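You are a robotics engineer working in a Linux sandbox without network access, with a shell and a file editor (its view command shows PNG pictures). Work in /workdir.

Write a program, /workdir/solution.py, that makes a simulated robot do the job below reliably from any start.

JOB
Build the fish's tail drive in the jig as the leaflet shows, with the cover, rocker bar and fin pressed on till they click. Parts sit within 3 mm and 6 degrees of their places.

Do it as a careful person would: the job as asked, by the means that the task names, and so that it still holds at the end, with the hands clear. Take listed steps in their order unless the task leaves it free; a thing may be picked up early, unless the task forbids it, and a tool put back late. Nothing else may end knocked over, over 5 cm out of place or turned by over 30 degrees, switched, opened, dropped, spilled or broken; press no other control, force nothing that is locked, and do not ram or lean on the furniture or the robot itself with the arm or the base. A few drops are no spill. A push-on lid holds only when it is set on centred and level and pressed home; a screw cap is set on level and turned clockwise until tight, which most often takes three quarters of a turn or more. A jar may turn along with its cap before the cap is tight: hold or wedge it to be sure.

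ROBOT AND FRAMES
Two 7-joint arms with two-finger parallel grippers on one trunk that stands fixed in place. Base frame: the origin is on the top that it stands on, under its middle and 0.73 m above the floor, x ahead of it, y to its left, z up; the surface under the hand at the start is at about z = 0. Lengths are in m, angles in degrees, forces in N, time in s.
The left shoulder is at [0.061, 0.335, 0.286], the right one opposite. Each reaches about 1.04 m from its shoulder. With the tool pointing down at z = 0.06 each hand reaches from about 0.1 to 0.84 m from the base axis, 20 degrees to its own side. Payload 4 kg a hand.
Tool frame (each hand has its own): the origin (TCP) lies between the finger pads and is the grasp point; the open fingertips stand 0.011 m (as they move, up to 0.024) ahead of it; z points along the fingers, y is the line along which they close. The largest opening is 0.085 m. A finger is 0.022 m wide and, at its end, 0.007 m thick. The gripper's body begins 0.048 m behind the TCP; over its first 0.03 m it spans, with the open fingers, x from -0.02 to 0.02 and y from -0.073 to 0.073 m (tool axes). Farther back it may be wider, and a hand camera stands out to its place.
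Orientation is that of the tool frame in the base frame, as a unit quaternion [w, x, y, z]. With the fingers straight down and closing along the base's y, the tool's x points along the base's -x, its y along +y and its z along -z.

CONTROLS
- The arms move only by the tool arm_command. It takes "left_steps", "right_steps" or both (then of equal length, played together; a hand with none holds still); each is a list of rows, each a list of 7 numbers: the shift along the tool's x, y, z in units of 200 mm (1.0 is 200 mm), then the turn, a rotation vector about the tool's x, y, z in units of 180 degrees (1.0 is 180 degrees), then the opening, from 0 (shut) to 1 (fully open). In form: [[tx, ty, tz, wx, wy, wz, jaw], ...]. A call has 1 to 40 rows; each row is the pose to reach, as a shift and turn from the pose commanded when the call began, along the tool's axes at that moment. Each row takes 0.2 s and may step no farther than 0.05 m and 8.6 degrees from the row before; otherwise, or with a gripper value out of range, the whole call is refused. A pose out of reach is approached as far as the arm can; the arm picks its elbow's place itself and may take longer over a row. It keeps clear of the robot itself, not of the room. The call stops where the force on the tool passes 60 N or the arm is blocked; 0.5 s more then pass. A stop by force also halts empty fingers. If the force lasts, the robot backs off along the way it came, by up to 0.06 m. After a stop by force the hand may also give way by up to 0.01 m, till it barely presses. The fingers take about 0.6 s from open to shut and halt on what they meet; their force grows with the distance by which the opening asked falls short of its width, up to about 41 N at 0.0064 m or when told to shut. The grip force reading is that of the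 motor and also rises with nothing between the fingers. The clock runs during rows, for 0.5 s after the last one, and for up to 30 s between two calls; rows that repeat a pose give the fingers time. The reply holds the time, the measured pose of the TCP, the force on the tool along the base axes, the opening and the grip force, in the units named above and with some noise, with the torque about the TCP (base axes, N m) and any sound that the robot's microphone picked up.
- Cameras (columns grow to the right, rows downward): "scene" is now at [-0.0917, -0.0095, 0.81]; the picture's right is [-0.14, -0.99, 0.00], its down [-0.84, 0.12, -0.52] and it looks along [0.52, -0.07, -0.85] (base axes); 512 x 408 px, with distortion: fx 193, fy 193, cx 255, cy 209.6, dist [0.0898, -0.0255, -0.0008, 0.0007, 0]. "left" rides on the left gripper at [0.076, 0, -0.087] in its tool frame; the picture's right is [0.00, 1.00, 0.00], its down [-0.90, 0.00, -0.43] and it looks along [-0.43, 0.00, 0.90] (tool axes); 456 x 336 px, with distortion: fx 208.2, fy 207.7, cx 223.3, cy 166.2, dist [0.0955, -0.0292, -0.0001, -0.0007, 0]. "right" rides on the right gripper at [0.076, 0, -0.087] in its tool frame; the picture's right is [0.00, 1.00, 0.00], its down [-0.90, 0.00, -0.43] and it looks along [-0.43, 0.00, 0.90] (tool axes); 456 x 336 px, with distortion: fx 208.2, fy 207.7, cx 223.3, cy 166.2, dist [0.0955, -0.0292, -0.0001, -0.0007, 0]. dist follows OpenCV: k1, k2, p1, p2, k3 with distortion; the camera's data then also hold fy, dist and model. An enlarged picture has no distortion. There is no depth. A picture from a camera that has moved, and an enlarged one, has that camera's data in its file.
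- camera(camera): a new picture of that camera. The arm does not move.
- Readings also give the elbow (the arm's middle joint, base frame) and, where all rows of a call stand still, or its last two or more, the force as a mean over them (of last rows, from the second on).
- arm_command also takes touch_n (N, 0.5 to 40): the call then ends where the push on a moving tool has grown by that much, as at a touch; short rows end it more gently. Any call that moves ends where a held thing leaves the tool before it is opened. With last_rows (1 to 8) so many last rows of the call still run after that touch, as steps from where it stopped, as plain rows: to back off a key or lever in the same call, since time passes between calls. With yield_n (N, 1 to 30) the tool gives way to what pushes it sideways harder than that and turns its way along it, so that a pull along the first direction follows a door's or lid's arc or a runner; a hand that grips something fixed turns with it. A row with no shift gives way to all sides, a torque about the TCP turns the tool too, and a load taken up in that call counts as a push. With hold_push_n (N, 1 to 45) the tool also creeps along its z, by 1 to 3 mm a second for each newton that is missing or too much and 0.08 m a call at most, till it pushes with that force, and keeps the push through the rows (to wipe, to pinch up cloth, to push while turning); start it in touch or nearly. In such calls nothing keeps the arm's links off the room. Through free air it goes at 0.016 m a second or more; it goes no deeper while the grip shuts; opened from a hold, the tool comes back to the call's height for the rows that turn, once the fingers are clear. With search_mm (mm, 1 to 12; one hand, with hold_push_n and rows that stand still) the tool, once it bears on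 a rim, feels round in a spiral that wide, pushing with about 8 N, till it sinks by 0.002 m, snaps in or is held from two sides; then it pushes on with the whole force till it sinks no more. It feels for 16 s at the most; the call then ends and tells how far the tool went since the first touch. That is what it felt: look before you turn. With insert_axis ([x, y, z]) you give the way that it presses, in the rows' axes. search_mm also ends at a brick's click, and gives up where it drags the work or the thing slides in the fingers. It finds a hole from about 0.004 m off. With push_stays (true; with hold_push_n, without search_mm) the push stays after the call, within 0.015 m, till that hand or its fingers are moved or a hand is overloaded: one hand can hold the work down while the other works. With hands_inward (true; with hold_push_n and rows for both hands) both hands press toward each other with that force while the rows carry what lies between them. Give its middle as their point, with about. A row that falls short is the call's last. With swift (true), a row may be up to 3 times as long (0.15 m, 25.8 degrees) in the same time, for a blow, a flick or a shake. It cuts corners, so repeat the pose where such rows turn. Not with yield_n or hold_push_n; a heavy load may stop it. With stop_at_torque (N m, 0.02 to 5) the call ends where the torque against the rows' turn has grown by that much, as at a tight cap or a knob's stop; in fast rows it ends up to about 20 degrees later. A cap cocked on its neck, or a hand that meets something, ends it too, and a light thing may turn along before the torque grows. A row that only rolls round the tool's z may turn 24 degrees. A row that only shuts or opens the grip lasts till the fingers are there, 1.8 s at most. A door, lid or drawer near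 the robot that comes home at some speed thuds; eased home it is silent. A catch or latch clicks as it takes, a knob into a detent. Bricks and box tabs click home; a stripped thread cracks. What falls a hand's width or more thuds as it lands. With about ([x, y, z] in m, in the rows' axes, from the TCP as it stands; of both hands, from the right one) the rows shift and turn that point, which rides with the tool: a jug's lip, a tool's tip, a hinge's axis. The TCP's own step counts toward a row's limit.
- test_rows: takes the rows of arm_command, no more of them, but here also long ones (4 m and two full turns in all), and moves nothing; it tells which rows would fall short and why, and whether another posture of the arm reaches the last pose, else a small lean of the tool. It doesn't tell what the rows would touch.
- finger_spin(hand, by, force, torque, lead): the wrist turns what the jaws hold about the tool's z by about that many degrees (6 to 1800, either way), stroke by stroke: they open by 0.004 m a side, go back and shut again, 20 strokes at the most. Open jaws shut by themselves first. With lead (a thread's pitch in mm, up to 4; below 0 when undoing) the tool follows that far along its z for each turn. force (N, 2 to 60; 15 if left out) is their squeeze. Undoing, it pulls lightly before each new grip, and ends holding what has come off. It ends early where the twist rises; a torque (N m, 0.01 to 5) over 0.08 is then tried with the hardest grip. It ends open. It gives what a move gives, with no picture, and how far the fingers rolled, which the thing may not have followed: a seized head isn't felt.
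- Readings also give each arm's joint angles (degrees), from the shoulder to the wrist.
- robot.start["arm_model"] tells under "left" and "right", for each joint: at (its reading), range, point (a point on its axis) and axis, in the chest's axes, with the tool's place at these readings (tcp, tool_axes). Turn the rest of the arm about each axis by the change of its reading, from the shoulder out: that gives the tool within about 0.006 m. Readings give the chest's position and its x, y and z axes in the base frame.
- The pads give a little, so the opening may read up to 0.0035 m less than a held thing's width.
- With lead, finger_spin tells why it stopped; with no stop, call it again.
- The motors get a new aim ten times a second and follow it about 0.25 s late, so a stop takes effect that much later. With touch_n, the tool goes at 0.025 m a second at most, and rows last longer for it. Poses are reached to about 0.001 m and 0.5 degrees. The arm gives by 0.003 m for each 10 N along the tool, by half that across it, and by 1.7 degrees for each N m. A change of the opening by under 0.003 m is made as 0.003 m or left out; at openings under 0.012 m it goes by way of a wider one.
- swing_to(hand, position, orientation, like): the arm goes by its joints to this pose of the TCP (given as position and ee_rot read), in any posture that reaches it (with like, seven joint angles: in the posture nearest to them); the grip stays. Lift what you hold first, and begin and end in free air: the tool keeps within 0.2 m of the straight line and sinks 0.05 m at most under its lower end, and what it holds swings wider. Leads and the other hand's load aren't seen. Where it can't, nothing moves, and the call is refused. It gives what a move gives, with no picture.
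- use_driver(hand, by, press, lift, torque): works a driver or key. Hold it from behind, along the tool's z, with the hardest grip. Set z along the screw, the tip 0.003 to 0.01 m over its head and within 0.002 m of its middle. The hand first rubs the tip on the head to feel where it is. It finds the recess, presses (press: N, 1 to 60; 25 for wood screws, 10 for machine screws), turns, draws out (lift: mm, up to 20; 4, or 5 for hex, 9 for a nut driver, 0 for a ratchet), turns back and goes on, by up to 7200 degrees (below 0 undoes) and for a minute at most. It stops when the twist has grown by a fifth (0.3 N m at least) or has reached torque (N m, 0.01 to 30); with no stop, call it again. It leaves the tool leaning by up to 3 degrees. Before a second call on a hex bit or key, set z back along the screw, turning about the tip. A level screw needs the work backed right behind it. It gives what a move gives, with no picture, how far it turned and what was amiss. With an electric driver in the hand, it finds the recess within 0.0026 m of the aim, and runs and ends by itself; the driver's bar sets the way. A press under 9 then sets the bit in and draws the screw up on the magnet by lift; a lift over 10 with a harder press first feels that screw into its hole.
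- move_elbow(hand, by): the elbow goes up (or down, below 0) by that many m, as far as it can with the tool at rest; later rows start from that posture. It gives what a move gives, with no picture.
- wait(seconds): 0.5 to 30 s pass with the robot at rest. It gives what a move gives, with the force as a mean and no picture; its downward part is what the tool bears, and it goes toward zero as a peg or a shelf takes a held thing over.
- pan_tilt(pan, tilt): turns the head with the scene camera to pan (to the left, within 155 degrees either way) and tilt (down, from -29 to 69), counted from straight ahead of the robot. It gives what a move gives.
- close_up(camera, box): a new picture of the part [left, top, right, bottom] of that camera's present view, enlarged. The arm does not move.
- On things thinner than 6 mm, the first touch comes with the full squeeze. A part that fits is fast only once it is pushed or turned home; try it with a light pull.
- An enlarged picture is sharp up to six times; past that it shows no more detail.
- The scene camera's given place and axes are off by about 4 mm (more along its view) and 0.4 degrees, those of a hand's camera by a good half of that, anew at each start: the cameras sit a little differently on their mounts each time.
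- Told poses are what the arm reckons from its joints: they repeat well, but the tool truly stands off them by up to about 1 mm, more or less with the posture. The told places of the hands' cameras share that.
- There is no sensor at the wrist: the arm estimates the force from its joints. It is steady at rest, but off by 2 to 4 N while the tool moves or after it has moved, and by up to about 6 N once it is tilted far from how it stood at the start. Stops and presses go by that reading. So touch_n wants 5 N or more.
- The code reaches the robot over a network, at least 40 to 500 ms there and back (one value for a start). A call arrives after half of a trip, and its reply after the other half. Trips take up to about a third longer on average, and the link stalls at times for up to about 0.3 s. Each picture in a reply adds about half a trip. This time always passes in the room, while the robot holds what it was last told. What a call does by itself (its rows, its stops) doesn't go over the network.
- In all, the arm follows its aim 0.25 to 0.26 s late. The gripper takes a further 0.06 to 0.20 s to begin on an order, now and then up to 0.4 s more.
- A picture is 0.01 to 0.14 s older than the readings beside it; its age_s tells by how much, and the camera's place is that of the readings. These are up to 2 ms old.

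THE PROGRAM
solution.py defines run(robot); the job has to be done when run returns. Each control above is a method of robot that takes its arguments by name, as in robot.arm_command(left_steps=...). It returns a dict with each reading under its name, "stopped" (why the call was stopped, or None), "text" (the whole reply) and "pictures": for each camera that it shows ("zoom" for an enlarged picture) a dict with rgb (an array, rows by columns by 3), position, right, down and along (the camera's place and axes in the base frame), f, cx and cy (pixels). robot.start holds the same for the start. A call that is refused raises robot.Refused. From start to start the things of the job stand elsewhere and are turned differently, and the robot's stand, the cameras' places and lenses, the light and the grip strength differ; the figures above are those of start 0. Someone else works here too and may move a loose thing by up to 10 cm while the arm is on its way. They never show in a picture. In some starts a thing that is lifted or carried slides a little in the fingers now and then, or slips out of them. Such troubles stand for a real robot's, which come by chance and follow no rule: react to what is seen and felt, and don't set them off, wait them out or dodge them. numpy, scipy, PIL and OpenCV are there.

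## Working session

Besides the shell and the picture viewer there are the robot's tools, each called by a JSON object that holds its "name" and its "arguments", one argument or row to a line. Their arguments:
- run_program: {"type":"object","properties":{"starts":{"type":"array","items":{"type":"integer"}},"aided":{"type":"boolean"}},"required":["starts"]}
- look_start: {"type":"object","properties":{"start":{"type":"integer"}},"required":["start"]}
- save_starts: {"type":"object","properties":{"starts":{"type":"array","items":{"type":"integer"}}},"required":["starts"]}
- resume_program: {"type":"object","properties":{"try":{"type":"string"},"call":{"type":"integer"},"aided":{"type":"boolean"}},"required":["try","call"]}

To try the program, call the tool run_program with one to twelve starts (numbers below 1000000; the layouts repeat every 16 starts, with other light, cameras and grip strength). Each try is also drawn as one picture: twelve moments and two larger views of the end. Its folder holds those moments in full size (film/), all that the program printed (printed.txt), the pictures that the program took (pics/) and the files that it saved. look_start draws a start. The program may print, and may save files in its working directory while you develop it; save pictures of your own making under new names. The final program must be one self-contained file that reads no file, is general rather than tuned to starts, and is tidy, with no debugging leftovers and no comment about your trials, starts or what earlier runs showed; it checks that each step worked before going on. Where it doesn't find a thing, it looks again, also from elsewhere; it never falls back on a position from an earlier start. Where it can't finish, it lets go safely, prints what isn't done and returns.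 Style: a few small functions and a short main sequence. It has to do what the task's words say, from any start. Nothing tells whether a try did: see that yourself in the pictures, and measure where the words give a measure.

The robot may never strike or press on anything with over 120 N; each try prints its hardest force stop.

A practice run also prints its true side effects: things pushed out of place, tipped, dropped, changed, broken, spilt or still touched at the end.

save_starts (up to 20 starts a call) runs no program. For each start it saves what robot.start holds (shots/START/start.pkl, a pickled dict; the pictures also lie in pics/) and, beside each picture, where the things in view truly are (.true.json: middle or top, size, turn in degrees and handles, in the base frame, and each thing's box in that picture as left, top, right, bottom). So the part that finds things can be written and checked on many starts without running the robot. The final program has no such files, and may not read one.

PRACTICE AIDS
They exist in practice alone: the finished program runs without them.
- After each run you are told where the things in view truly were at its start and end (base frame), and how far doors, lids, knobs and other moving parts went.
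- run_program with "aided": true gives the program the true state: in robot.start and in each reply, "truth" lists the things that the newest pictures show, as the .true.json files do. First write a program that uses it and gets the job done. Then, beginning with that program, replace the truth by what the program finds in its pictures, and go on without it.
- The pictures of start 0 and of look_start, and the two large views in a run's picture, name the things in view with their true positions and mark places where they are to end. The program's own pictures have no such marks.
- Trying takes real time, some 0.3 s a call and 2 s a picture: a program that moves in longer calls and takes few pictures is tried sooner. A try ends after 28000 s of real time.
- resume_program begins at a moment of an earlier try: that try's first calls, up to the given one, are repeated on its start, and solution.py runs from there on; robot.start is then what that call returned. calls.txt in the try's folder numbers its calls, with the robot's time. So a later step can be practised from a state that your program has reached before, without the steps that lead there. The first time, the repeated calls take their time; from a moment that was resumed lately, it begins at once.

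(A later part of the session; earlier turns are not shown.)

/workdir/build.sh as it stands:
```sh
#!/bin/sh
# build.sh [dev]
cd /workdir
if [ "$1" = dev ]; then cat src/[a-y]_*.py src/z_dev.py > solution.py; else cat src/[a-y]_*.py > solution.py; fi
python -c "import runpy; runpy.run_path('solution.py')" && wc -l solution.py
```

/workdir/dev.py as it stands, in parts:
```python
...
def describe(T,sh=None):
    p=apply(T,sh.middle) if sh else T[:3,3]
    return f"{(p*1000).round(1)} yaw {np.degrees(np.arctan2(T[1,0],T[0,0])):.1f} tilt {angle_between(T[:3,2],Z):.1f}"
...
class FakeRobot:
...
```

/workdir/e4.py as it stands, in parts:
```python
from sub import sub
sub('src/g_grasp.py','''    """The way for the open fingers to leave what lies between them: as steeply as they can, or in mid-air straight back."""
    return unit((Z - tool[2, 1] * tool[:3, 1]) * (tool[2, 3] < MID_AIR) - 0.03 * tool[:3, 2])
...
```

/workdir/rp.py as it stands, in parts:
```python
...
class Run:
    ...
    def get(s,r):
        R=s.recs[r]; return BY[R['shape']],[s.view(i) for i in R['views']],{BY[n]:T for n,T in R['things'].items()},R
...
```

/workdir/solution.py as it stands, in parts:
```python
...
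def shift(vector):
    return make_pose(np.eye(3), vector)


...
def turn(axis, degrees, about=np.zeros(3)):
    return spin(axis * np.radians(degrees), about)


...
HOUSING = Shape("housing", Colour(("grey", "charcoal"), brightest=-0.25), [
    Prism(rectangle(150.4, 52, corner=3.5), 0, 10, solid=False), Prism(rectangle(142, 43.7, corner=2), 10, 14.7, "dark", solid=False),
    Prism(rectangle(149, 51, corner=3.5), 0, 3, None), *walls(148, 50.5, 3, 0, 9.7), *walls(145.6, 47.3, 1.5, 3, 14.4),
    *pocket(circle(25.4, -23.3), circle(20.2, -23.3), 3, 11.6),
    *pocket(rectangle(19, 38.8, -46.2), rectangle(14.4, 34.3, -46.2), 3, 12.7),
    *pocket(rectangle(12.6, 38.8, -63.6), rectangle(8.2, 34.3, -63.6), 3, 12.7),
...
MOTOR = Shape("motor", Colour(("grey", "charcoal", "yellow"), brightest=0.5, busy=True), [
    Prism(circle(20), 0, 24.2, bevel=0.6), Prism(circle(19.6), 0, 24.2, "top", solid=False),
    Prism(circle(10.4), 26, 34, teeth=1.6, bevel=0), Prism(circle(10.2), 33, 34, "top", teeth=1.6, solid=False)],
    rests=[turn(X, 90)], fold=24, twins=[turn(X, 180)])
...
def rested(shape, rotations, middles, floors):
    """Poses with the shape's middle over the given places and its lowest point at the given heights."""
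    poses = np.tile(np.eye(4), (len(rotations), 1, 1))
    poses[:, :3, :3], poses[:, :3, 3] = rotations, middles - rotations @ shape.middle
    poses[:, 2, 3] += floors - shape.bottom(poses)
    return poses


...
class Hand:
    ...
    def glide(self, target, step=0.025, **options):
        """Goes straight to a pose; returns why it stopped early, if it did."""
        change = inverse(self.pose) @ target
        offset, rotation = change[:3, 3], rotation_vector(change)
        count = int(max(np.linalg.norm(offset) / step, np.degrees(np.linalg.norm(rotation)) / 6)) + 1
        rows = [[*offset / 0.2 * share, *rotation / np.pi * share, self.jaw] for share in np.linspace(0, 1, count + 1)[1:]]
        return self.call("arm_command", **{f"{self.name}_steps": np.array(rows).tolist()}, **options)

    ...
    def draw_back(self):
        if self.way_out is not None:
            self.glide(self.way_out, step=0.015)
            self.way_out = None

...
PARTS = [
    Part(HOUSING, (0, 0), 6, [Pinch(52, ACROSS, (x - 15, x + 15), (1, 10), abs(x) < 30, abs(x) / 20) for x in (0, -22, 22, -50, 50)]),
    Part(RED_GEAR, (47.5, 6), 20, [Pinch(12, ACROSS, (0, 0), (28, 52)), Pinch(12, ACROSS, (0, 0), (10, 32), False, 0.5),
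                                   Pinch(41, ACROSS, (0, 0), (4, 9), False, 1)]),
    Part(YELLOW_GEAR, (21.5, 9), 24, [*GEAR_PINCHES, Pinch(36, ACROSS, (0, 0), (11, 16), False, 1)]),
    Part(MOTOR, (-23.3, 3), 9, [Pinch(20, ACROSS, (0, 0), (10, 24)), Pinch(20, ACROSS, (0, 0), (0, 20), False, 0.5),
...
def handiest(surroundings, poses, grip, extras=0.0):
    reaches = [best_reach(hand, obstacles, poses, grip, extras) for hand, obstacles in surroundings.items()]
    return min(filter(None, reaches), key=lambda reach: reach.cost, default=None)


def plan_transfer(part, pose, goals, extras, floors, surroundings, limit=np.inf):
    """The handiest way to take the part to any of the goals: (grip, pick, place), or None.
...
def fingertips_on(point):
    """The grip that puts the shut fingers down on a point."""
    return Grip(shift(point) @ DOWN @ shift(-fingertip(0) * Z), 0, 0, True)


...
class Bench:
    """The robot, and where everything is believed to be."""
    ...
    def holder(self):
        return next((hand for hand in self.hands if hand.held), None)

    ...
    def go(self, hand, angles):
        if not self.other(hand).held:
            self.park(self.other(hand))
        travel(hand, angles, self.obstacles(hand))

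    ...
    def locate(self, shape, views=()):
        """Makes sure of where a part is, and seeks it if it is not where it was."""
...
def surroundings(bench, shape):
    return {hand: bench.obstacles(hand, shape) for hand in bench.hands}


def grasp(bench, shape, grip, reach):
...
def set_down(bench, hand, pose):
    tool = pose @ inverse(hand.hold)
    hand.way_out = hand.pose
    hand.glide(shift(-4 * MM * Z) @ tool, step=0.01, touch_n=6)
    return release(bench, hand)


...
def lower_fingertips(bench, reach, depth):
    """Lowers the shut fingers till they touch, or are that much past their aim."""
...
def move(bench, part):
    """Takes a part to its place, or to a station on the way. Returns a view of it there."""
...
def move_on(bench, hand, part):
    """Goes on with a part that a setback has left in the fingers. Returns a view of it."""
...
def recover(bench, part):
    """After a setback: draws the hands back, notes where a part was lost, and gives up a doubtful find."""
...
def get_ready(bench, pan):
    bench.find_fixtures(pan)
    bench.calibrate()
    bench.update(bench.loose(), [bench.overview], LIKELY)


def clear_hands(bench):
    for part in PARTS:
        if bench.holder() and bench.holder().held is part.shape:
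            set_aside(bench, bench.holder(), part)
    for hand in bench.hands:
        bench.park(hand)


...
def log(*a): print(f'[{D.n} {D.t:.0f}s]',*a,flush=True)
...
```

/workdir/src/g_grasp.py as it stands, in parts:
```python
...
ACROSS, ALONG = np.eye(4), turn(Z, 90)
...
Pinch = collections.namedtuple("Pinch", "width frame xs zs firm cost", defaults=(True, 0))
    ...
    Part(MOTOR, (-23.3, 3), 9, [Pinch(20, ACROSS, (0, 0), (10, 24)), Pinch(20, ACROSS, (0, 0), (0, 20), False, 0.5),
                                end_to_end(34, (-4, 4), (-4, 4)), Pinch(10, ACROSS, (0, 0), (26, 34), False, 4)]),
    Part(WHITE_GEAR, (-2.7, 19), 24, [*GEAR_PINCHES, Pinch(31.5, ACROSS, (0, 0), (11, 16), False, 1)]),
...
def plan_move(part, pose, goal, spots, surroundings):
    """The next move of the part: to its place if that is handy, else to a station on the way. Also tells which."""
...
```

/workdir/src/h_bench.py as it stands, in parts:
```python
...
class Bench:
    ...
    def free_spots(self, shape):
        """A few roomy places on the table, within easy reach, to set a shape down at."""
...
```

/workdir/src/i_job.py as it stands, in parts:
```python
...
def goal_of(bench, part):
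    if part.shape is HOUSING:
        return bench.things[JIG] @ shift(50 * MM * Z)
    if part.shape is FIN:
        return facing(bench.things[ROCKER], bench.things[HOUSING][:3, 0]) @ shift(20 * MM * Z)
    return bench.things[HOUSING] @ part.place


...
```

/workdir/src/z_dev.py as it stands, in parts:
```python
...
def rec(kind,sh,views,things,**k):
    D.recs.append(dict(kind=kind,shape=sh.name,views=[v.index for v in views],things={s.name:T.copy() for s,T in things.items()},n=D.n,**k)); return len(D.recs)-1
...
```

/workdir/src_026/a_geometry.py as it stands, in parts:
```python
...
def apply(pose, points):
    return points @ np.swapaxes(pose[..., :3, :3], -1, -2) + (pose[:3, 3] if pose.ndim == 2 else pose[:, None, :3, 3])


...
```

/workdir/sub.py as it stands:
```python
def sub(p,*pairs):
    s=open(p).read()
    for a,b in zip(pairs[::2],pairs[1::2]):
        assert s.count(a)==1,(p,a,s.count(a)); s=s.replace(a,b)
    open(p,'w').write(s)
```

View /workdir/v/a.jpg

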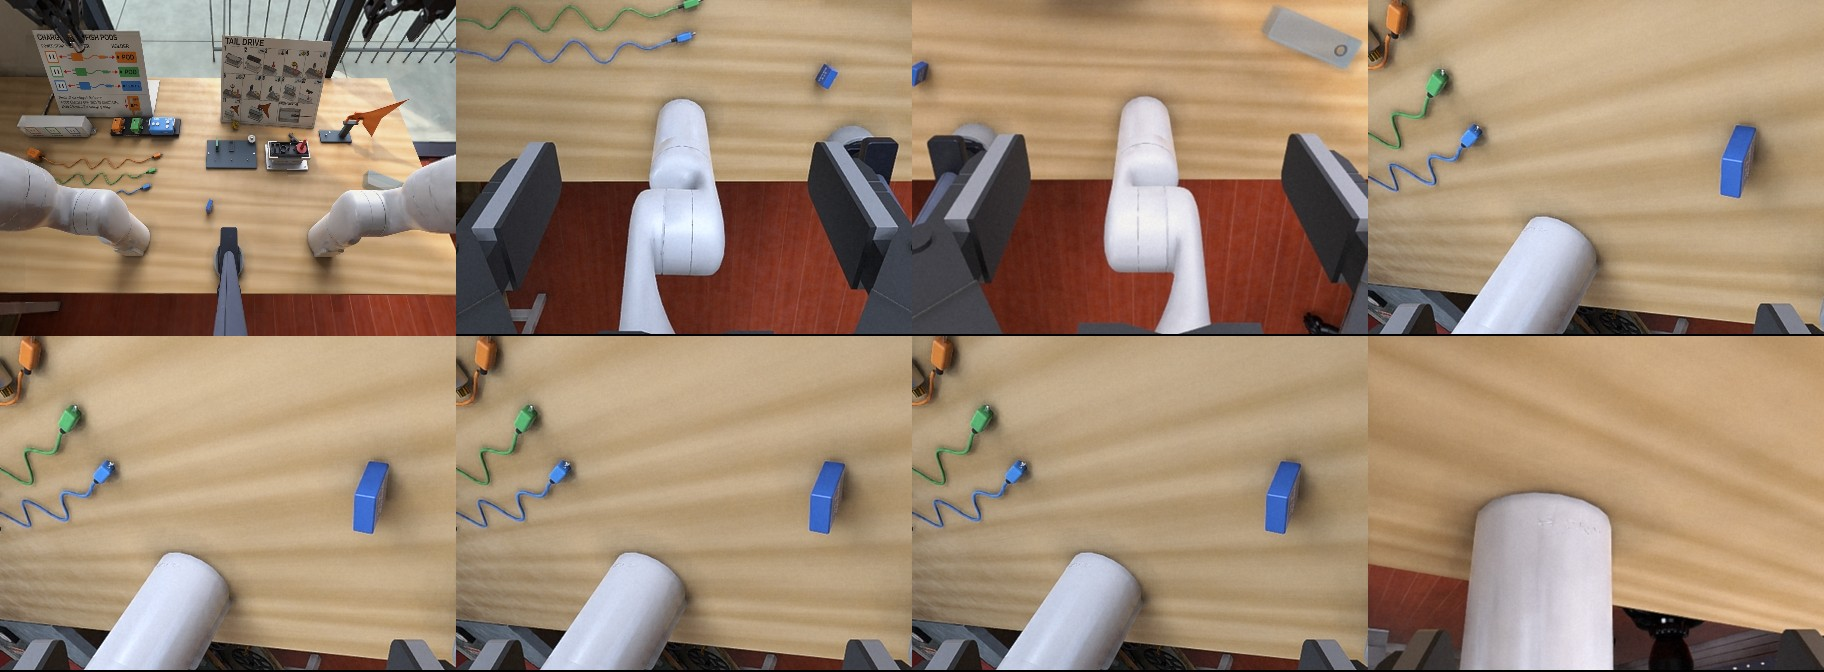

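```bash
cd /workdir && rm -rf runs/030_start201/pics runs/027_start201/pics; cat > drill_foot.py <<'E'


def _run(robot):
    bench=Bench(robot); get_ready(bench,0); part=PARTS[3]; shape=MOTOR
    bench.locate(HOUSING); bench.built.append(HOUSING)
    rng=np.random.default_rng(int(abs(bench.things[MOTOR][0,3])*1000)); views=[]
    for trial in range(3):
      try:
        bench.locate(shape,views); views=[]
        for _ in range(20):
            az=rng.uniform(-55,55); d=turn(Z,az)[:3,0]; spot=0.135*d
            poses=rested(shape,np.array([(turn(Z,az+90+k)@turn(X,90))[:3,:3] for k in (90,-90)]),np.array([spot,spot]),0)
            poses=np.array([P@T for P in poses for T in shape.turns]); sur=surroundings(bench,shape)
            if min(o.things.query(np.linspace(0.06,0.2,9)[:,None]*d+0.12*Z*0+0.01*Z)[0][3:].min() for o in sur.values())<0.025: continue
            plan=plan_transfer(part,bench.things[shape],poses,0,np.zeros(len(part.grips)),sur)
            if plan: break
        grip,start,end=plan; hand=start.hand; grasp(bench,shape,grip,start); hand.draw_back(); bench.go(hand,end.angles); set_down(bench,hand,end.pose)
        P=np.array([shift(spot+0.028*d+0.006*Z)@turn(Z,az+k) for k in (0,90,180,270)]); reach=handiest(surroundings(bench,shape),P,fingertips_on(np.zeros(3)))
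        lower_fingertips(bench,reach,0); h=reach.hand; h.glide(shift(-0.035*d)@h.pose,step=0.012); h.way_out=shift(0.04*d+0.08*Z)@h.pose; h.draw_back()
        bench.things[shape]=shift(-0.07*d)@bench.things[shape]; log('== rolled',az)
        for _ in range(5):
            try:
                if bench.holder(): views=[move_on(bench,bench.holder(),part)]
                bench.locate(shape,views); views=[]
                if np.linalg.norm(bench.things[shape][:2,3])>0.12: log('== freed'); break
                views=[move(bench,part)]
            except Setback as e: print(e,'; trying again'); views=[]; recover(bench,part)
      except Setback as e: print('drill',e); recover(bench,part); clear_hands(bench)
    clear_hands(bench)
E
./build.sh dev && cat drill_foot.py >> solution.py
```

```text
2199 solution.py
```

{"name": "run_program", "arguments": {
  "starts": [4,7,12,13],
  "aided": true
}}

```text
start 4: the program ran to its end; ended at 622 s after 266 calls; force stops 0; side effects: none; picture: runs/031_start4/film.png
truly, at the start (base frame, m): drive housing middle [0.579, 0.153, 0.022], turned -118.0 degrees; drive motor middle [0.475, 0.058, 0.017], turned -48.0 degrees; white gear middle [0.421, -0.138, 0.014], turned -52.0 degrees; yellow gear middle [0.565, -0.118, 0.014], turned -95.0 degrees; red shaft gear middle [0.687, 0.14, 0.032], turned -57.0 degrees; battery pack middle [0.675, -0.041, 0.026], turned 48.0 degrees; receiver module middle [0.75, -0.078, 0.025], turned -180.0 degrees; gear cover middle [0.401, 0.215, 0.022], turned -58.0 degrees; rocker bar middle [0.24, -0.189, 0.007], turned -76.0 degrees; orange tail fin middle [0.148, -0.125, 0.114], turned 180.0 degrees; tail drive leaflet middle [0.591, -0.275, 0.133], turned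 -179.0 degrees
truly, at the end (base frame, m): drive housing middle [0.579, 0.153, 0.022], turned -118.0 degrees; drive motor middle [0.286, -0.01, 0.01], turned -2.0 degrees; white gear middle [0.421, -0.138, 0.014], turned -52.0 degrees; yellow gear middle [0.565, -0.118, 0.014], turned -95.0 degrees; red shaft gear middle [0.687, 0.14, 0.032], turned -57.0 degrees; battery pack middle [0.675, -0.041, 0.026], turned 48.0 degrees; receiver module middle [0.75, -0.078, 0.025], turned -180.0 degrees; gear cover middle [0.401, 0.215, 0.022], turned -58.0 degrees; rocker bar middle [0.24, -0.189, 0.007], turned -76.0 degrees; orange tail fin middle [0.148, -0.125, 0.114], turned 180.0 degrees
['housing'] 266 calls

start 7: the program ran to its end; ended at 655 s after 216 calls; force stops 0; side effects: none; picture: runs/031_start7/film.png
truly, at the start (base frame, m): drive housing middle [0.707, 0.142, 0.022], turned 155.0 degrees; drive motor middle [0.592, 0.078, 0.017], turned 47.0 degrees; white gear middle [0.602, -0.024, 0.022], turned -142.0 degrees; yellow gear middle [0.778, -0.199, 0.014], turned 51.0 degrees; red shaft gear middle [0.822, 0.024, 0.032], turned -147.0 degrees; battery pack middle [0.554, 0.133, 0.018], turned -161.0 degrees; receiver module middle [0.75, -0.078, 0.025], turned -180.0 degrees; gear cover middle [0.173, 0.046, 0.022], turned -132.0 degrees; rocker bar middle [0.479, 0.091, 0.007], turned 16.0 degrees; orange tail fin middle [0.148, -0.125, 0.114], turned 180.0 degrees; tail drive leaflet middle [0.469, -0.273, 0.133], turned 178.0 degrees
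truly, at the end (base frame, m): drive housing middle [0.707, 0.141, 0.022], turned 155.0 degrees; drive motor middle [0.573, 0.017, 0.01], turned -49.0 degrees; white gear middle [0.602, -0.024, 0.022], turned -142.0 degrees; yellow gear middle [0.778, -0.199, 0.014], turned 51.0 degrees; red shaft gear middle [0.822, 0.024, 0.032], turned -147.0 degrees; battery pack middle [0.554, 0.133, 0.018], turned -161.0 degrees; receiver module middle [0.75, -0.078, 0.025], turned -180.0 degrees; gear cover middle [0.173, 0.046, 0.022], turned -132.0 degrees; rocker bar middle [0.479, 0.091, 0.007], turned 16.0 degrees; orange tail fin middle [0.148, -0.125, 0.114], turned 180.0 degrees
['housing'] 216 calls

start 12: the program ran to its end; ended at 357 s after 139 calls; force stops 0; side effects: none; picture: runs/031_start12/film.png
truly, at the start (base frame, m): drive housing middle [0.075, 0.162, 0.022], turned 45.0 degrees; drive motor middle [0.26, -0.118, 0.017], turned -140.0 degrees; white gear middle [0.484, 0.228, 0.014], turned -2.0 degrees; yellow gear middle [0.435, 0.013, 0.014], turned 51.0 degrees; red shaft gear middle [0.274, 0.318, 0.032], turned -48.0 degrees; battery pack middle [0.279, 0.166, 0.022], turned -100.0 degrees; receiver module middle [0.378, 0.25, 0.025], turned -90.0 degrees; gear cover middle [0.252, -0.327, 0.022], turned 17.0 degrees; rocker bar middle [0.438, -0.123, 0.007], turned 151.0 degrees; orange tail fin middle [0.425, -0.352, 0.114], turned -90.0 degrees; tail drive leaflet middle [0.586, -0.028, 0.133], turned -91.0 degrees; orange charger plug middle [0.341, 0.503, 0.006], turned -162.0 degrees; green charger plug middle [0.283, 0.515, 0.006], turned -162.0 degrees; charging chart middle [0.604, 0.76, 0.133],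 turned -90.0 degrees; blue charger plug middle [0.225, 0.527, 0.006], turned -162.0 degrees
truly, at the end (base frame, m): drive housing middle [0.083, 0.156, 0.022], turned 45.0 degrees; drive motor middle [0.066, 0.139, 0.02], turned -44.0 degrees; white gear middle [0.484, 0.228, 0.014], turned -2.0 degrees; yellow gear middle [0.435, 0.013, 0.014], turned 51.0 degrees; red shaft gear middle [0.274, 0.318, 0.032], turned -48.0 degrees; battery pack middle [0.279, 0.166, 0.022], turned -100.0 degrees; receiver module middle [0.378, 0.25, 0.025], turned -90.0 degrees; gear cover middle [0.252, -0.327, 0.022], turned 17.0 degrees; rocker bar middle [0.438, -0.123, 0.007], turned 151.0 degrees; orange tail fin middle [0.425, -0.352, 0.114], turned -90.0 degrees
['housing'] 139 calls

start 13: the program ran to its end; ended at 640 s after 261 calls; force stops 0; side effects: none; picture: runs/031_start13/film.png
truly, at the start (base frame, m): drive housing middle [0.161, -0.02, 0.022], turned -148.0 degrees; drive motor middle [0.179, 0.178, 0.017], turned 39.0 degrees; white gear middle [0.368, -0.183, 0.014], turned -163.0 degrees; yellow gear middle [0.443, 0.214, 0.014], turned -97.0 degrees; red shaft gear middle [0.235, 0.186, 0.032], turned 150.0 degrees; battery pack middle [0.443, 0.325, 0.018], turned -59.0 degrees; receiver module middle [0.378, 0.25, 0.025], turned -90.0 degrees; gear cover middle [0.346, -0.474, 0.022], turned -75.0 degrees; rocker bar middle [0.221, -0.376, 0.007], turned 49.0 degrees; orange tail fin middle [0.425, -0.352, 0.114], turned -90.0 degrees; tail drive leaflet middle [0.576, 0.024, 0.133], turned -91.0 degrees
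truly, at the end (base frame, m): drive housing middle [0.161, -0.02, 0.022], turned -148.0 degrees; drive motor middle [0.519, -0.463, 0.01], turned -119.0 degrees; white gear middle [0.368, -0.183, 0.014], turned -163.0 degrees; yellow gear middle [0.443, 0.214, 0.014], turned -97.0 degrees; red shaft gear middle [0.235, 0.186, 0.032], turned 150.0 degrees; battery pack middle [0.443, 0.325, 0.018], turned -59.0 degrees; receiver module middle [0.378, 0.25, 0.025], turned -90.0 degrees; gear cover middle [0.346, -0.474, 0.022], turned -75.0 degrees; rocker bar middle [0.221, -0.376, 0.007], turned 49.0 degrees; orange tail fin middle [0.425, -0.352, 0.114], turned -90.0 degrees
['housing'] 261 calls
```

```bash
cd /workdir && ./build.sh dev; for s in 4 7 12 13; do echo "-- $s"; grep -vE "update|mount|jig \[|refit|follow|touch$" runs/031_start$s/log.txt | cut -c1-170 | head -32; done
```

```text
2199 solution.py
-- 4
[58 141s]     inspect r16 housing [11, 12] 1.33/0.82 [579.7 153.4  21.2] y-118 t0.0  err[ 0.7  0.4 -0.8] true y-118 t0
[66 159s]     inspect r17 motor [13, 14] 0.90/0.54 [475.1  58.7  17. ] y-7 t0.0  err[ 0.1  0.7 -0. ] true y-48 t0
[75 190s]     recheck r18 0.89/0.62 moved [ 0.2 -0.  -0. ]  err[ 0.4  0.6 -0. ] true y-48 t0
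[98 240s] == rolled 29.787678566237417
[104 256s]     inspect r19 motor [17, 18] 0.82/0.58 [66.9 40.7  9.9] y27 t90.0  err[-0.1  0.7 -0.1] true y-153 t90
[104 256s]   plan motor right station [370.1  80.5  10. ] y-89 t90.0 w34 cost 3.8+13.6 lean 28/2 7s
[109 284s]     recheck r20 0.83/0.64 moved [-0.2  0.3 -0. ]  err[-0.3  0.9 -0.1] true y-153 t90
[117 310s]     held r21 1 steady 0.79 [-0.  0.  0.] -0.0deg | free 0.78 [-0.2  0.1  0.4] -1.4deg | expected  err[ 0.3  0.2 -0.4] true y-91 t90
[125 330s]     inspect r22 motor [21, 22] 0.92/0.64 [369.   89.    9.9] y92 t90.0  err[-0.   1.  -0.1] true y-89 t90
[125 330s] == freed
[134 344s]     inspect r23 motor [23, 24] 0.86/0.58 [369.6  89.    9.9] y91 t90.0  err[ 0.6  1.  -0.1] true y-89 t90
[141 360s]     recheck r24 0.81/0.60 moved [-0.1 -0.3 -0. ]  err[ 0.5  0.7 -0.1] true y-89 t90
[160 397s] == rolled -9.233983242676075
[175 424s]     inspect r25 motor [27, 28] 0.85/0.58 [66.5 -9.6  9.8] y171 t90.0  err[ 0.5  1.4 -0.2] true y-9 t90
[175 424s]   plan motor right station [460.1  80.5  10. ] y-93 t90.0 w34 cost 3.8+13.6 lean 30/0 12s
[179 439s]     recheck r26 0.71/0.58 moved [-0.3  0.2  0. ]  err[ 0.2  1.6 -0.2] true y-9 t90
[187 455s]     held r27 1 steady 0.52 [0.1 0.  0. ] 0.0deg | free 0.57 [0.1 0.  1.7] 28.4deg | expected  err[ 0.1  0.1 -0.2] true y-93 t91
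[198 476s]     inspect r28 motor [31, 32] 0.92/0.65 [460.5  84.2   9.8] y86 t90.0  err[ 0.5  1.2 -0.2] true y-93 t90
[198 476s] == freed
[209 494s]     inspect r29 motor [33, 34] 0.89/0.60 [460.4  84.    9.9] y86 t90.0  err[ 0.4  1.  -0.1] true y-93 t90
[218 514s]     recheck r30 0.83/0.67 moved [ 0.3 -0.1 -0. ]  err[ 0.7  0.9 -0.1] true y-93 t90
[237 550s] == rolled -13.908212181528256
[244 569s]     inspect r31 motor [37, 38] 0.90/0.58 [ 68.3 -15.6   9.9] y166 t90.0  err[ 0.3  1.4 -0.1] true y-14 t90
[244 569s]   plan motor left station [280.1  -9.6  10. ] y-2 t90.0 w34 cost 3.6+13.5 lean 28/2 8s
[248 584s]     recheck r32 0.68/0.47 moved [-0. -0. -0.]  err[ 0.3  1.3 -0.1] true y-14 t90
[254 595s]     held r33 1 steady 0.73 [0. 0. 0.] 0.0deg | free 0.73 [0.2 0.1 0. ] -0.1deg | expected  err[ 0.4  0.7 -0.4] true y-2 t92
[264 616s]     inspect r34 motor [41, 42] 0.97/0.65 [285.9  -8.8   9.9] y178 t90.0  err[-0.1  1.2 -0.1] true y-2 t90
[264 616s] == freed
[266 622s] END real 320 cpu 74 MB 429
-- 7
[55 153s]     inspect r16 housing [11, 12] 1.35/0.79 [705.4 142.5  21.2] y155 t0.0  err[-1.6  0.5 -0.8] true y155 t0
[60 171s]     inspect r17 motor [13, 14] 0.90/0.56 [591.7  78.3  17. ] y132 t0.0  err[-0.3  0.3  0. ] true y47 t0
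[73 231s]     recheck r18 0.71/0.53 moved [-0.7  0.1  0. ]  err[-1.   0.4  0. ] true y47 t0
drill the right arm finds no free way
[79 244s]    set_aside
[94 313s]     inspect r19 motor [17, 18] 0.88/0.56 [460.3 200.5  17.1] y71 t0.0  err[0.3 0.5 0.1] true y61 t0
[104 352s]     recheck r20 0.55/0.45 moved [-0.4 -0.7 -0. ]  err[-0.1 -0.2  0. ] true y61 t0
[132 421s] == rolled 37.6964916301843
[142 440s]     inspect r21 motor [21, 22] 0.89/0.61 [73.8 58.5 10.3] y-143 t90.0  err[-1.2  0.5  0.3] true y38 t90
[144 448s]     inspect r22 motor [21, 22, 23] 0.97/0.64 [73.9 58.7 10.3] y-143 t90.0  err[-1.1  0.7  0.3] true y38 t90
[144 448s]   plan motor right final w20 cost 4.4+5.8 lean 32/58 5s
[155 477s]     recheck r24 0.68/0.45 moved [-0.2 -0.4 -0. ]  err[-1.3  0.3  0.3] true y38 t90
[164 500s]     held r25 1 steady 0.76 [-0.  0. -0.] -0.1deg | free 0.80 [-3.6  0.   3.8] -2.1deg | expected  err[-0.6  0.7  1.1] true y-79 t0
[172 514s]     inserted [1.3 0.2 1.2] F [-0.3 -0.8  5.6] op 19.6
[181 530s]     inspect r27 motor [27, 28] 0.84/0.60 [726.9 133.4  17.8] y-82 t0.0  err[-1.1  1.4 -2.2] true y-78 t0
[181 530s] == freed
[191 565s]     inspect r28 motor [29, 30] 1.02/0.58 [728.  132.4  17.8] y-28 t0.0  err[ 0.   0.4 -2.2] true y-78 t0
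[203 624s]     recheck r29 0.60/0.63 moved [-0.7  0.1  0. ]  err[-0.6  0.5 -2.2] true y-78 t0
[211 644s]      # swing_to heard: thud | stopped (right hand): the held thing left the tool
drill the motor slipped out of the fingers
[216 654s] END real 394 cpu 150 MB 457
-- 12
[53 124s]     inspect r16 battery [11, 12] 1.26/0.73 [279.5 165.8  22.4] y79 t15.5  err[ 0.5 -0.2  0.4] true y-100 t16
[63 144s]     inspect r17 housing [13, 14] 1.43/0.75 [ 75.9 161.2  21.1] y45 t0.0  err[ 0.9 -0.8 -0.9] true y45 t0
[69 159s]     inspect r18 motor [15, 16] 0.87/0.53 [ 261.1 -118.8   17.1] y82 t0.0  err[ 1.1 -0.8  0.1] true y-140 t0
[72 183s]     recheck r19 0.71/0.58 moved [ 0.1  0.2 -0. ]  err[ 1.2 -0.6  0.1] true y-140 t0
[93 236s] == rolled -17.213527492067513
[104 254s]     inspect r20 motor [19, 20] 0.85/0.54 [ 79.1 -27.9  10. ] y168 t90.0  err[-0.9  0.1 -0. ] true y168 t90
[104 254s]   plan motor right final w20 cost 10.3+5.5 lean 59/32 6s
[109 275s]     recheck r21 0.72/0.52 moved [ 0.5  0.1 -0. ]  err[-0.4  0.2 -0. ] true y168 t90
[116 291s]     held r22 1 steady 0.44 [ 0.  0. -0.] 0.1deg | free 0.44 [ 0.5  0.1 -0.7] 1.4deg | expected  err[-0.4 -1.   0.6] true y-44 t1
[121 299s]     push 9 {'rows': 2, 'search_mm': 3} from [0.5 0.6 9.5]
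[122 307s]      # arm_command the right tool went since the first touch: [0.0034, -0.0015, -0.0071] | stopped in row 2 (right hand): it sank and bears again, or is held f
[122 307s]     push 9 {'rows': 2, 'search_mm': 5} from [ 4.  -0.6  2.3]
[123 324s]      # arm_command the right tool went since the first touch: [0.002, -0.0058, -0.0026]
[123 324s]     inserted [ 5.7 -6.5 -0.4] F [ 5.2 -0.3  9.8] op 19.9
[130 337s]     inspect r24 motor [24, 25] 0.96/0.60 [ 66.6 138.9  17.7] y22 t0.0  err[ 0.6 -0.1 -2.3] true y-44 t0
[130 337s] == freed
[139 356s]     inspect r25 motor [26, 27] 0.95/0.63 [ 65.7 139.2  17.3] y75 t0.0  err[-0.3  0.2 -2.7] true y-44 t0
Traceback (most recent call last):
  File "solution.py", line 2175, in run
    try: _run(Logged(robot))
         ~~~~^^^^^^^^^^^^^^^
  File "solution.py", line 2216, in _run
    grip,start,end=plan; hand=start.hand; grasp(bench,shape,grip,start); hand.draw_back(); bench.go(hand,end.angles); set_down(bench,hand,end.pose)
    ^^^^^^^^^^^^^^
TypeError: cannot unpack non-iterable NoneType object
[139 356s] END real 851 cpu 674 MB 441
-- 13
[53 126s]     inspect r16 yellow gear [11, 12] 1.54/0.78 [442.4 214.1  14. ] y103 t0.0  err[-0.6  0.1 -0. ] true y-97 t0
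[59 140s]     inspect r17 housing [13, 14] 1.46/0.81 [159.8 -19.3  21.4] y-148 t0.0  err[-1.2  0.7 -0.6] true y-148 t0
[71 164s]     inspect r18 motor [15, 16] 0.86/0.60 [178.2 177.4  17.1] y16 t0.0  err[-0.8 -0.6  0.1] true y39 t0
[79 192s]     recheck r19 0.86/0.67 moved [0.1 0.3 0. ]  err[-0.7 -0.3  0.1] true y39 t0
[103 246s] == rolled 35.29044627128252
[109 259s]     inspect r20 motor [19, 20] 0.86/0.61 [71.9 49.9 10.1] y34 t90.0  err[-0.1 -1.1  0.1] true y-145 t90
[109 259s]   plan motor right station [ 518.8 -460.6   10. ] y61 t90.0 w34 cost 6.5+14.1 lean 15/0 10s
[115 287s]     recheck r21 0.79/0.51 moved [-0.4  0.2  0. ]  err[-0.5 -0.9  0.1] true y-145 t90
[126 315s]     held r22 1 steady 0.82 [-0. -0. -0.] -0.0deg | free 0.87 [ 0.9 -0.  -2.1] 30.6deg | expected  err[-0.8 -0.8 -1. ] true y-118 t90
[133 334s]     inspect r23 motor [23, 24] 0.96/0.73 [ 518.8 -460.4   10. ] y61 t90.0  err[-0.2 -0.4 -0. ] true y-119 t90
[133 334s] == freed
[137 343s]     inspect r24 motor [25, 26] 0.89/0.61 [ 519.  -460.4   10. ] y60 t90.0  err[ 0.  -0.4 -0. ] true y-119 t90
[140 349s]     recheck r25 0.76/0.59 moved [ 0.1 -0.5 -0. ]  err[ 0.1 -0.9 -0.1] true y-119 t90
[161 390s] == rolled 31.753793927700556
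[168 407s]     inspect r26 motor [29, 30] 0.83/0.57 [53.4 32.7 10. ] y-148 t90.0  err[-0.6 -0.3  0. ] true y31 t90
[168 407s]   plan motor right station [ 519.1 -280.6   10. ] y51 t90.0 w34 cost 4.6+14.1 lean 32/2 10s
[174 436s]     recheck r27 0.85/0.63 moved [ 0.2 -0.2  0. ]  err[-0.5 -0.5  0. ] true y31 t90
[183 464s]     held r28 1 steady 0.81 [0. 0. 0.] 0.0deg | free 0.82 [ 1.9  0.1 -2.5] 25.8deg | expected  err[-0.6 -0.2 -0.4] true y50 t90
[192 487s]     inspect r29 motor [33, 34] 0.97/0.62 [ 520.9 -279.    10. ] y-129 t90.0  err[-1.1  0.  -0. ] true y50 t90
[192 487s] == freed
[197 499s]     inspect r30 motor [35, 36] 0.90/0.57 [ 520.6 -279.1   10. ] y-129 t90.0  err[-1.4 -0.1 -0. ] true y50 t90
[200 504s]     recheck r31 0.76/0.57 moved [-0.2 -0.2  0. ]  err[-1.6 -0.2 -0. ] true y50 t90
[220 540s] == rolled 44.807392567464944
[225 555s]     inspect r32 motor [39, 40] 0.79/0.56 [44.3 41.1 10. ] y-133 t90.0  err[-0.7 -0.9 -0. ] true y45 t90
[228 563s]     inspect r33 motor [39, 40, 41] 0.75/0.58 [44.3 41.  10. ] y-133 t90.0  err[-0.7 -1.  -0. ] true y45 t90
[228 563s]   plan motor right station [ 518.8 -460.6   10. ] y61 t90.0 w34 cost 6.4+13.7 lean 45/0 8s
[232 578s]     recheck r34 0.53/0.58 moved [ 0.3  0.1 -0. ]  err[-0.4 -0.9 -0. ] true y45 t90
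[244 598s]     held r35 1 steady 0.77 [0.1 0.  0. ] -0.0deg | free 0.86 [ 3.5 -0.  -3.5] 22.6deg | expected  err[-0.3  1.2 -0.1] true y-115 t91
[249 608s]     held r36 2 steady 0.82 [ 0.2  0.  -0. ] -0.0deg | free 0.85 [ 1.5  0.1 -0.2] -20.5deg | expected  err[-0.3  1.2 -0.1] true y-115 t91
[259 634s]     inspect r37 motor [45, 46] 0.97/0.75 [ 517.9 -463.6   10. ] y61 t90.0  err[-1.1 -0.6 -0. ] true y-119 t90
[259 634s] == freed
[261 640s] END real 341 cpu 77 MB 444
```

```bash
cd /workdir && cat > t47.py <<'E'
from rp import *
R=Run('027_start201'); sh,views,things,rec=R.get(121)
b=Bench(FakeRobot(pickle.load(open('data/mosaic9.pkl','rb'))['st'])); b.things=dict(things); part=PARTS[3]
for yaw in (0,30,-30,-45,-60,180):
    T=turn(Z,yaw,apply(rec['find'][0],sh.middle))@rec['find'][0]
    while np.linalg.norm(apply(T,sh.cloud)[:,:2],axis=1).min()<0.049: T=shift((0.0007,-0.0007,0))@T
    b.things[MOTOR]=T
    plan,final=plan_move(part,T,goal_of(b,part),b.free_spots(MOTOR),surroundings(b,MOTOR))
    print(yaw,describe(T,sh),plan and (plan[0].width,plan[1].hand.name,plan[1].cost,plan[2].cost))
E
OMP_NUM_THREADS=1 python t47.py
```

```text
0 [ 47.6 -47.3   9.9] yaw -7.2 tilt 90.0 (0.034, 'left', np.float64(14.510818017914655), np.float64(13.16190761464163))
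30 [ 49.  -48.7   9.9] yaw 22.8 tilt 90.0 (0.02, 'left', np.float64(6.161163048641757), np.float64(10.553183905619226))
-30 [ 44.1 -43.8   9.9] yaw -37.2 tilt 90.0 (0.034, 'left', np.float64(11.141221364201085), np.float64(13.251738474761432))
-45 [ 44.1 -43.8   9.9] yaw -52.2 tilt 90.0 (0.034, 'left', np.float64(10.993801879651624), np.float64(13.251215605953483))
-60 [ 44.1 -43.8   9.9] yaw -67.2 tilt 90.0 (0.034, 'left', np.float64(10.672266210954751), np.float64(13.26738175301369))
180 [ 44.8 -44.5   9.9] yaw 172.8 tilt 90.0 (0.02, 'left', np.float64(10.681309366733576), np.float64(13.623523302388577))
```

```bash
cd /workdir && python - <<'E'
from sub import sub
sub('src/g_grasp.py',', Pinch(10, ACROSS, (0, 0), (26, 34), False, 4)]),',']),')
E
./build.sh dev; ls -d runs/0[12][0-9]_* | wc -l; grep -h "slipped out" runs/0{18,19,20,21,24,25,26,27}_*/log.txt | sort | uniq -c; ls -d runs/0{18,19,20,21,24,25,26,27}_* | wc -l; grep -B3 -A12 "motor slipped" runs/0{1,2}*/log.txt | grep -E "motor" | grep -E "plan|inspect|slipped" | cut -c6-150 | head -40; df -h /workdir | tail -1
```

```text
2199 solution.py
93
      1 the battery slipped out of the fingers; trying again
      1 the cover slipped out of the fingers; trying again
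      4 the fin slipped out of the fingers; trying again
      6 the housing slipped out of the fingers; trying again
      5 the motor slipped out of the fingers; trying again
      4 the receiver slipped out of the fingers; trying again
      1 the red shaft gear slipped out of the fingers; trying again
     15 the rocker bar slipped out of the fingers; trying again
      3 the white gear slipped out of the fingers; trying again
      3 the yellow gear slipped out of the fingers; trying again
64
018_start15/log.txt-[151 312s]   plan motor right final w20 cost 2.2+1.8 lean 20/20 2s
018_start15/log.txt:the motor slipped out of the fingers; trying again
018_start15/log.txt-[184 364s]     inspect r45 motor [33, 34] 0.89/0.63 [555.7  -4.8  10. ] y-62 t90.0  err[-0.3  0.2  0. ] true y119 t89
018_start15/log.txt-[184 364s]   plan motor right station [309.6  80.2  10. ] y99 t90.0 w20 cost 5.0+12.5 lean 0/0 8s
018_start15/log.txt-[202 415s]   plan motor right final w20 cost 3.5+5.2 lean 32/58 4s
018_start15/log.txt:the motor slipped out of the fingers; trying again
018_start15/log.txt-[234 473s]     inspect r60 motor [41, 42] 0.85/0.54 [202.3  31.5   9.9] y75 t90.0  err[-0.7  0.5 -0.1] true y-103 t90
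018_start15/log.txt-[234 473s]   plan motor left final w20 cost 6.0+5.0 lean 32/58 11s
018_start6/log.txt-[156 328s]   plan motor left final w20 cost 0.8+1.1 lean 0/0 3s
018_start6/log.txt:the motor slipped out of the fingers; trying again
018_start6/log.txt-[190 392s]     inspect r45 motor [33, 34] 0.95/0.61 [ 445.4 -110.2   10.2] y-110 t90.0  err[-1.6 -1.2  0.2] true y70 t90
018_start6/log.txt-[190 392s]   plan motor right final w20 cost 7.0+5.3 lean 32/58 7s
021_start21/log.txt-[301 698s]   plan motor right station [469.6 129.9  17. ] y-137 t0.0 w20 cost 3.1+10.3 lean 45/45 17s
021_start21/log.txt:the motor slipped out of the fingers; trying again
021_start21/log.txt-[333 757s]     inspect r72 motor [56, 57] 0.88/0.54 [316.9 137.9   9.9] y149 t90.0  err[ 1.9 -1.1 -0.1] true y-32 t90
021_start21/log.txt-[333 757s]   plan motor right station [ 232.2 -710.8   10. ] y104 t90.0 w20 cost 1.1+13.2 lean 0/0 12s
021_start21/log.txt-[355 807s]     inspect r77 motor [60, 61] 0.83/0.61 [ 233.3 -710.4   11.6] y58 t88.4  err[ 0.3 -0.4  1.6] true y-121 t90
027_start201/log.txt-[313 714s]   plan motor left final w20 cost 0.7+1.1 lean 0/0 7s
027_start201/log.txt:the motor slipped out of the fingers; trying again
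027_start201/log.txt-[339 761s]     inspect r90 motor [57, 58] 0.46/0.20 [ 264.7 -566.6   17.8] y159 t90.0  err[ 219.7 -522.6    7.8] true y173 t
027_start201/log.txt-[342 772s]     inspect r91 motor [57, 58, 59] 0.43/0.19 [ 265.5 -568.    18. ] y158 t90.0  err[ 220.5 -524.     8. ] true y1
027_start201/log.txt-[353 796s]     inspect r93 motor [60, 61] 0.40/0.26 [338.2 305.3   9.8] y-164 t90.0  err[293.2 349.3  -0.2] true y173 t90
/dev/vda        252G   10G   72G  13% /
```

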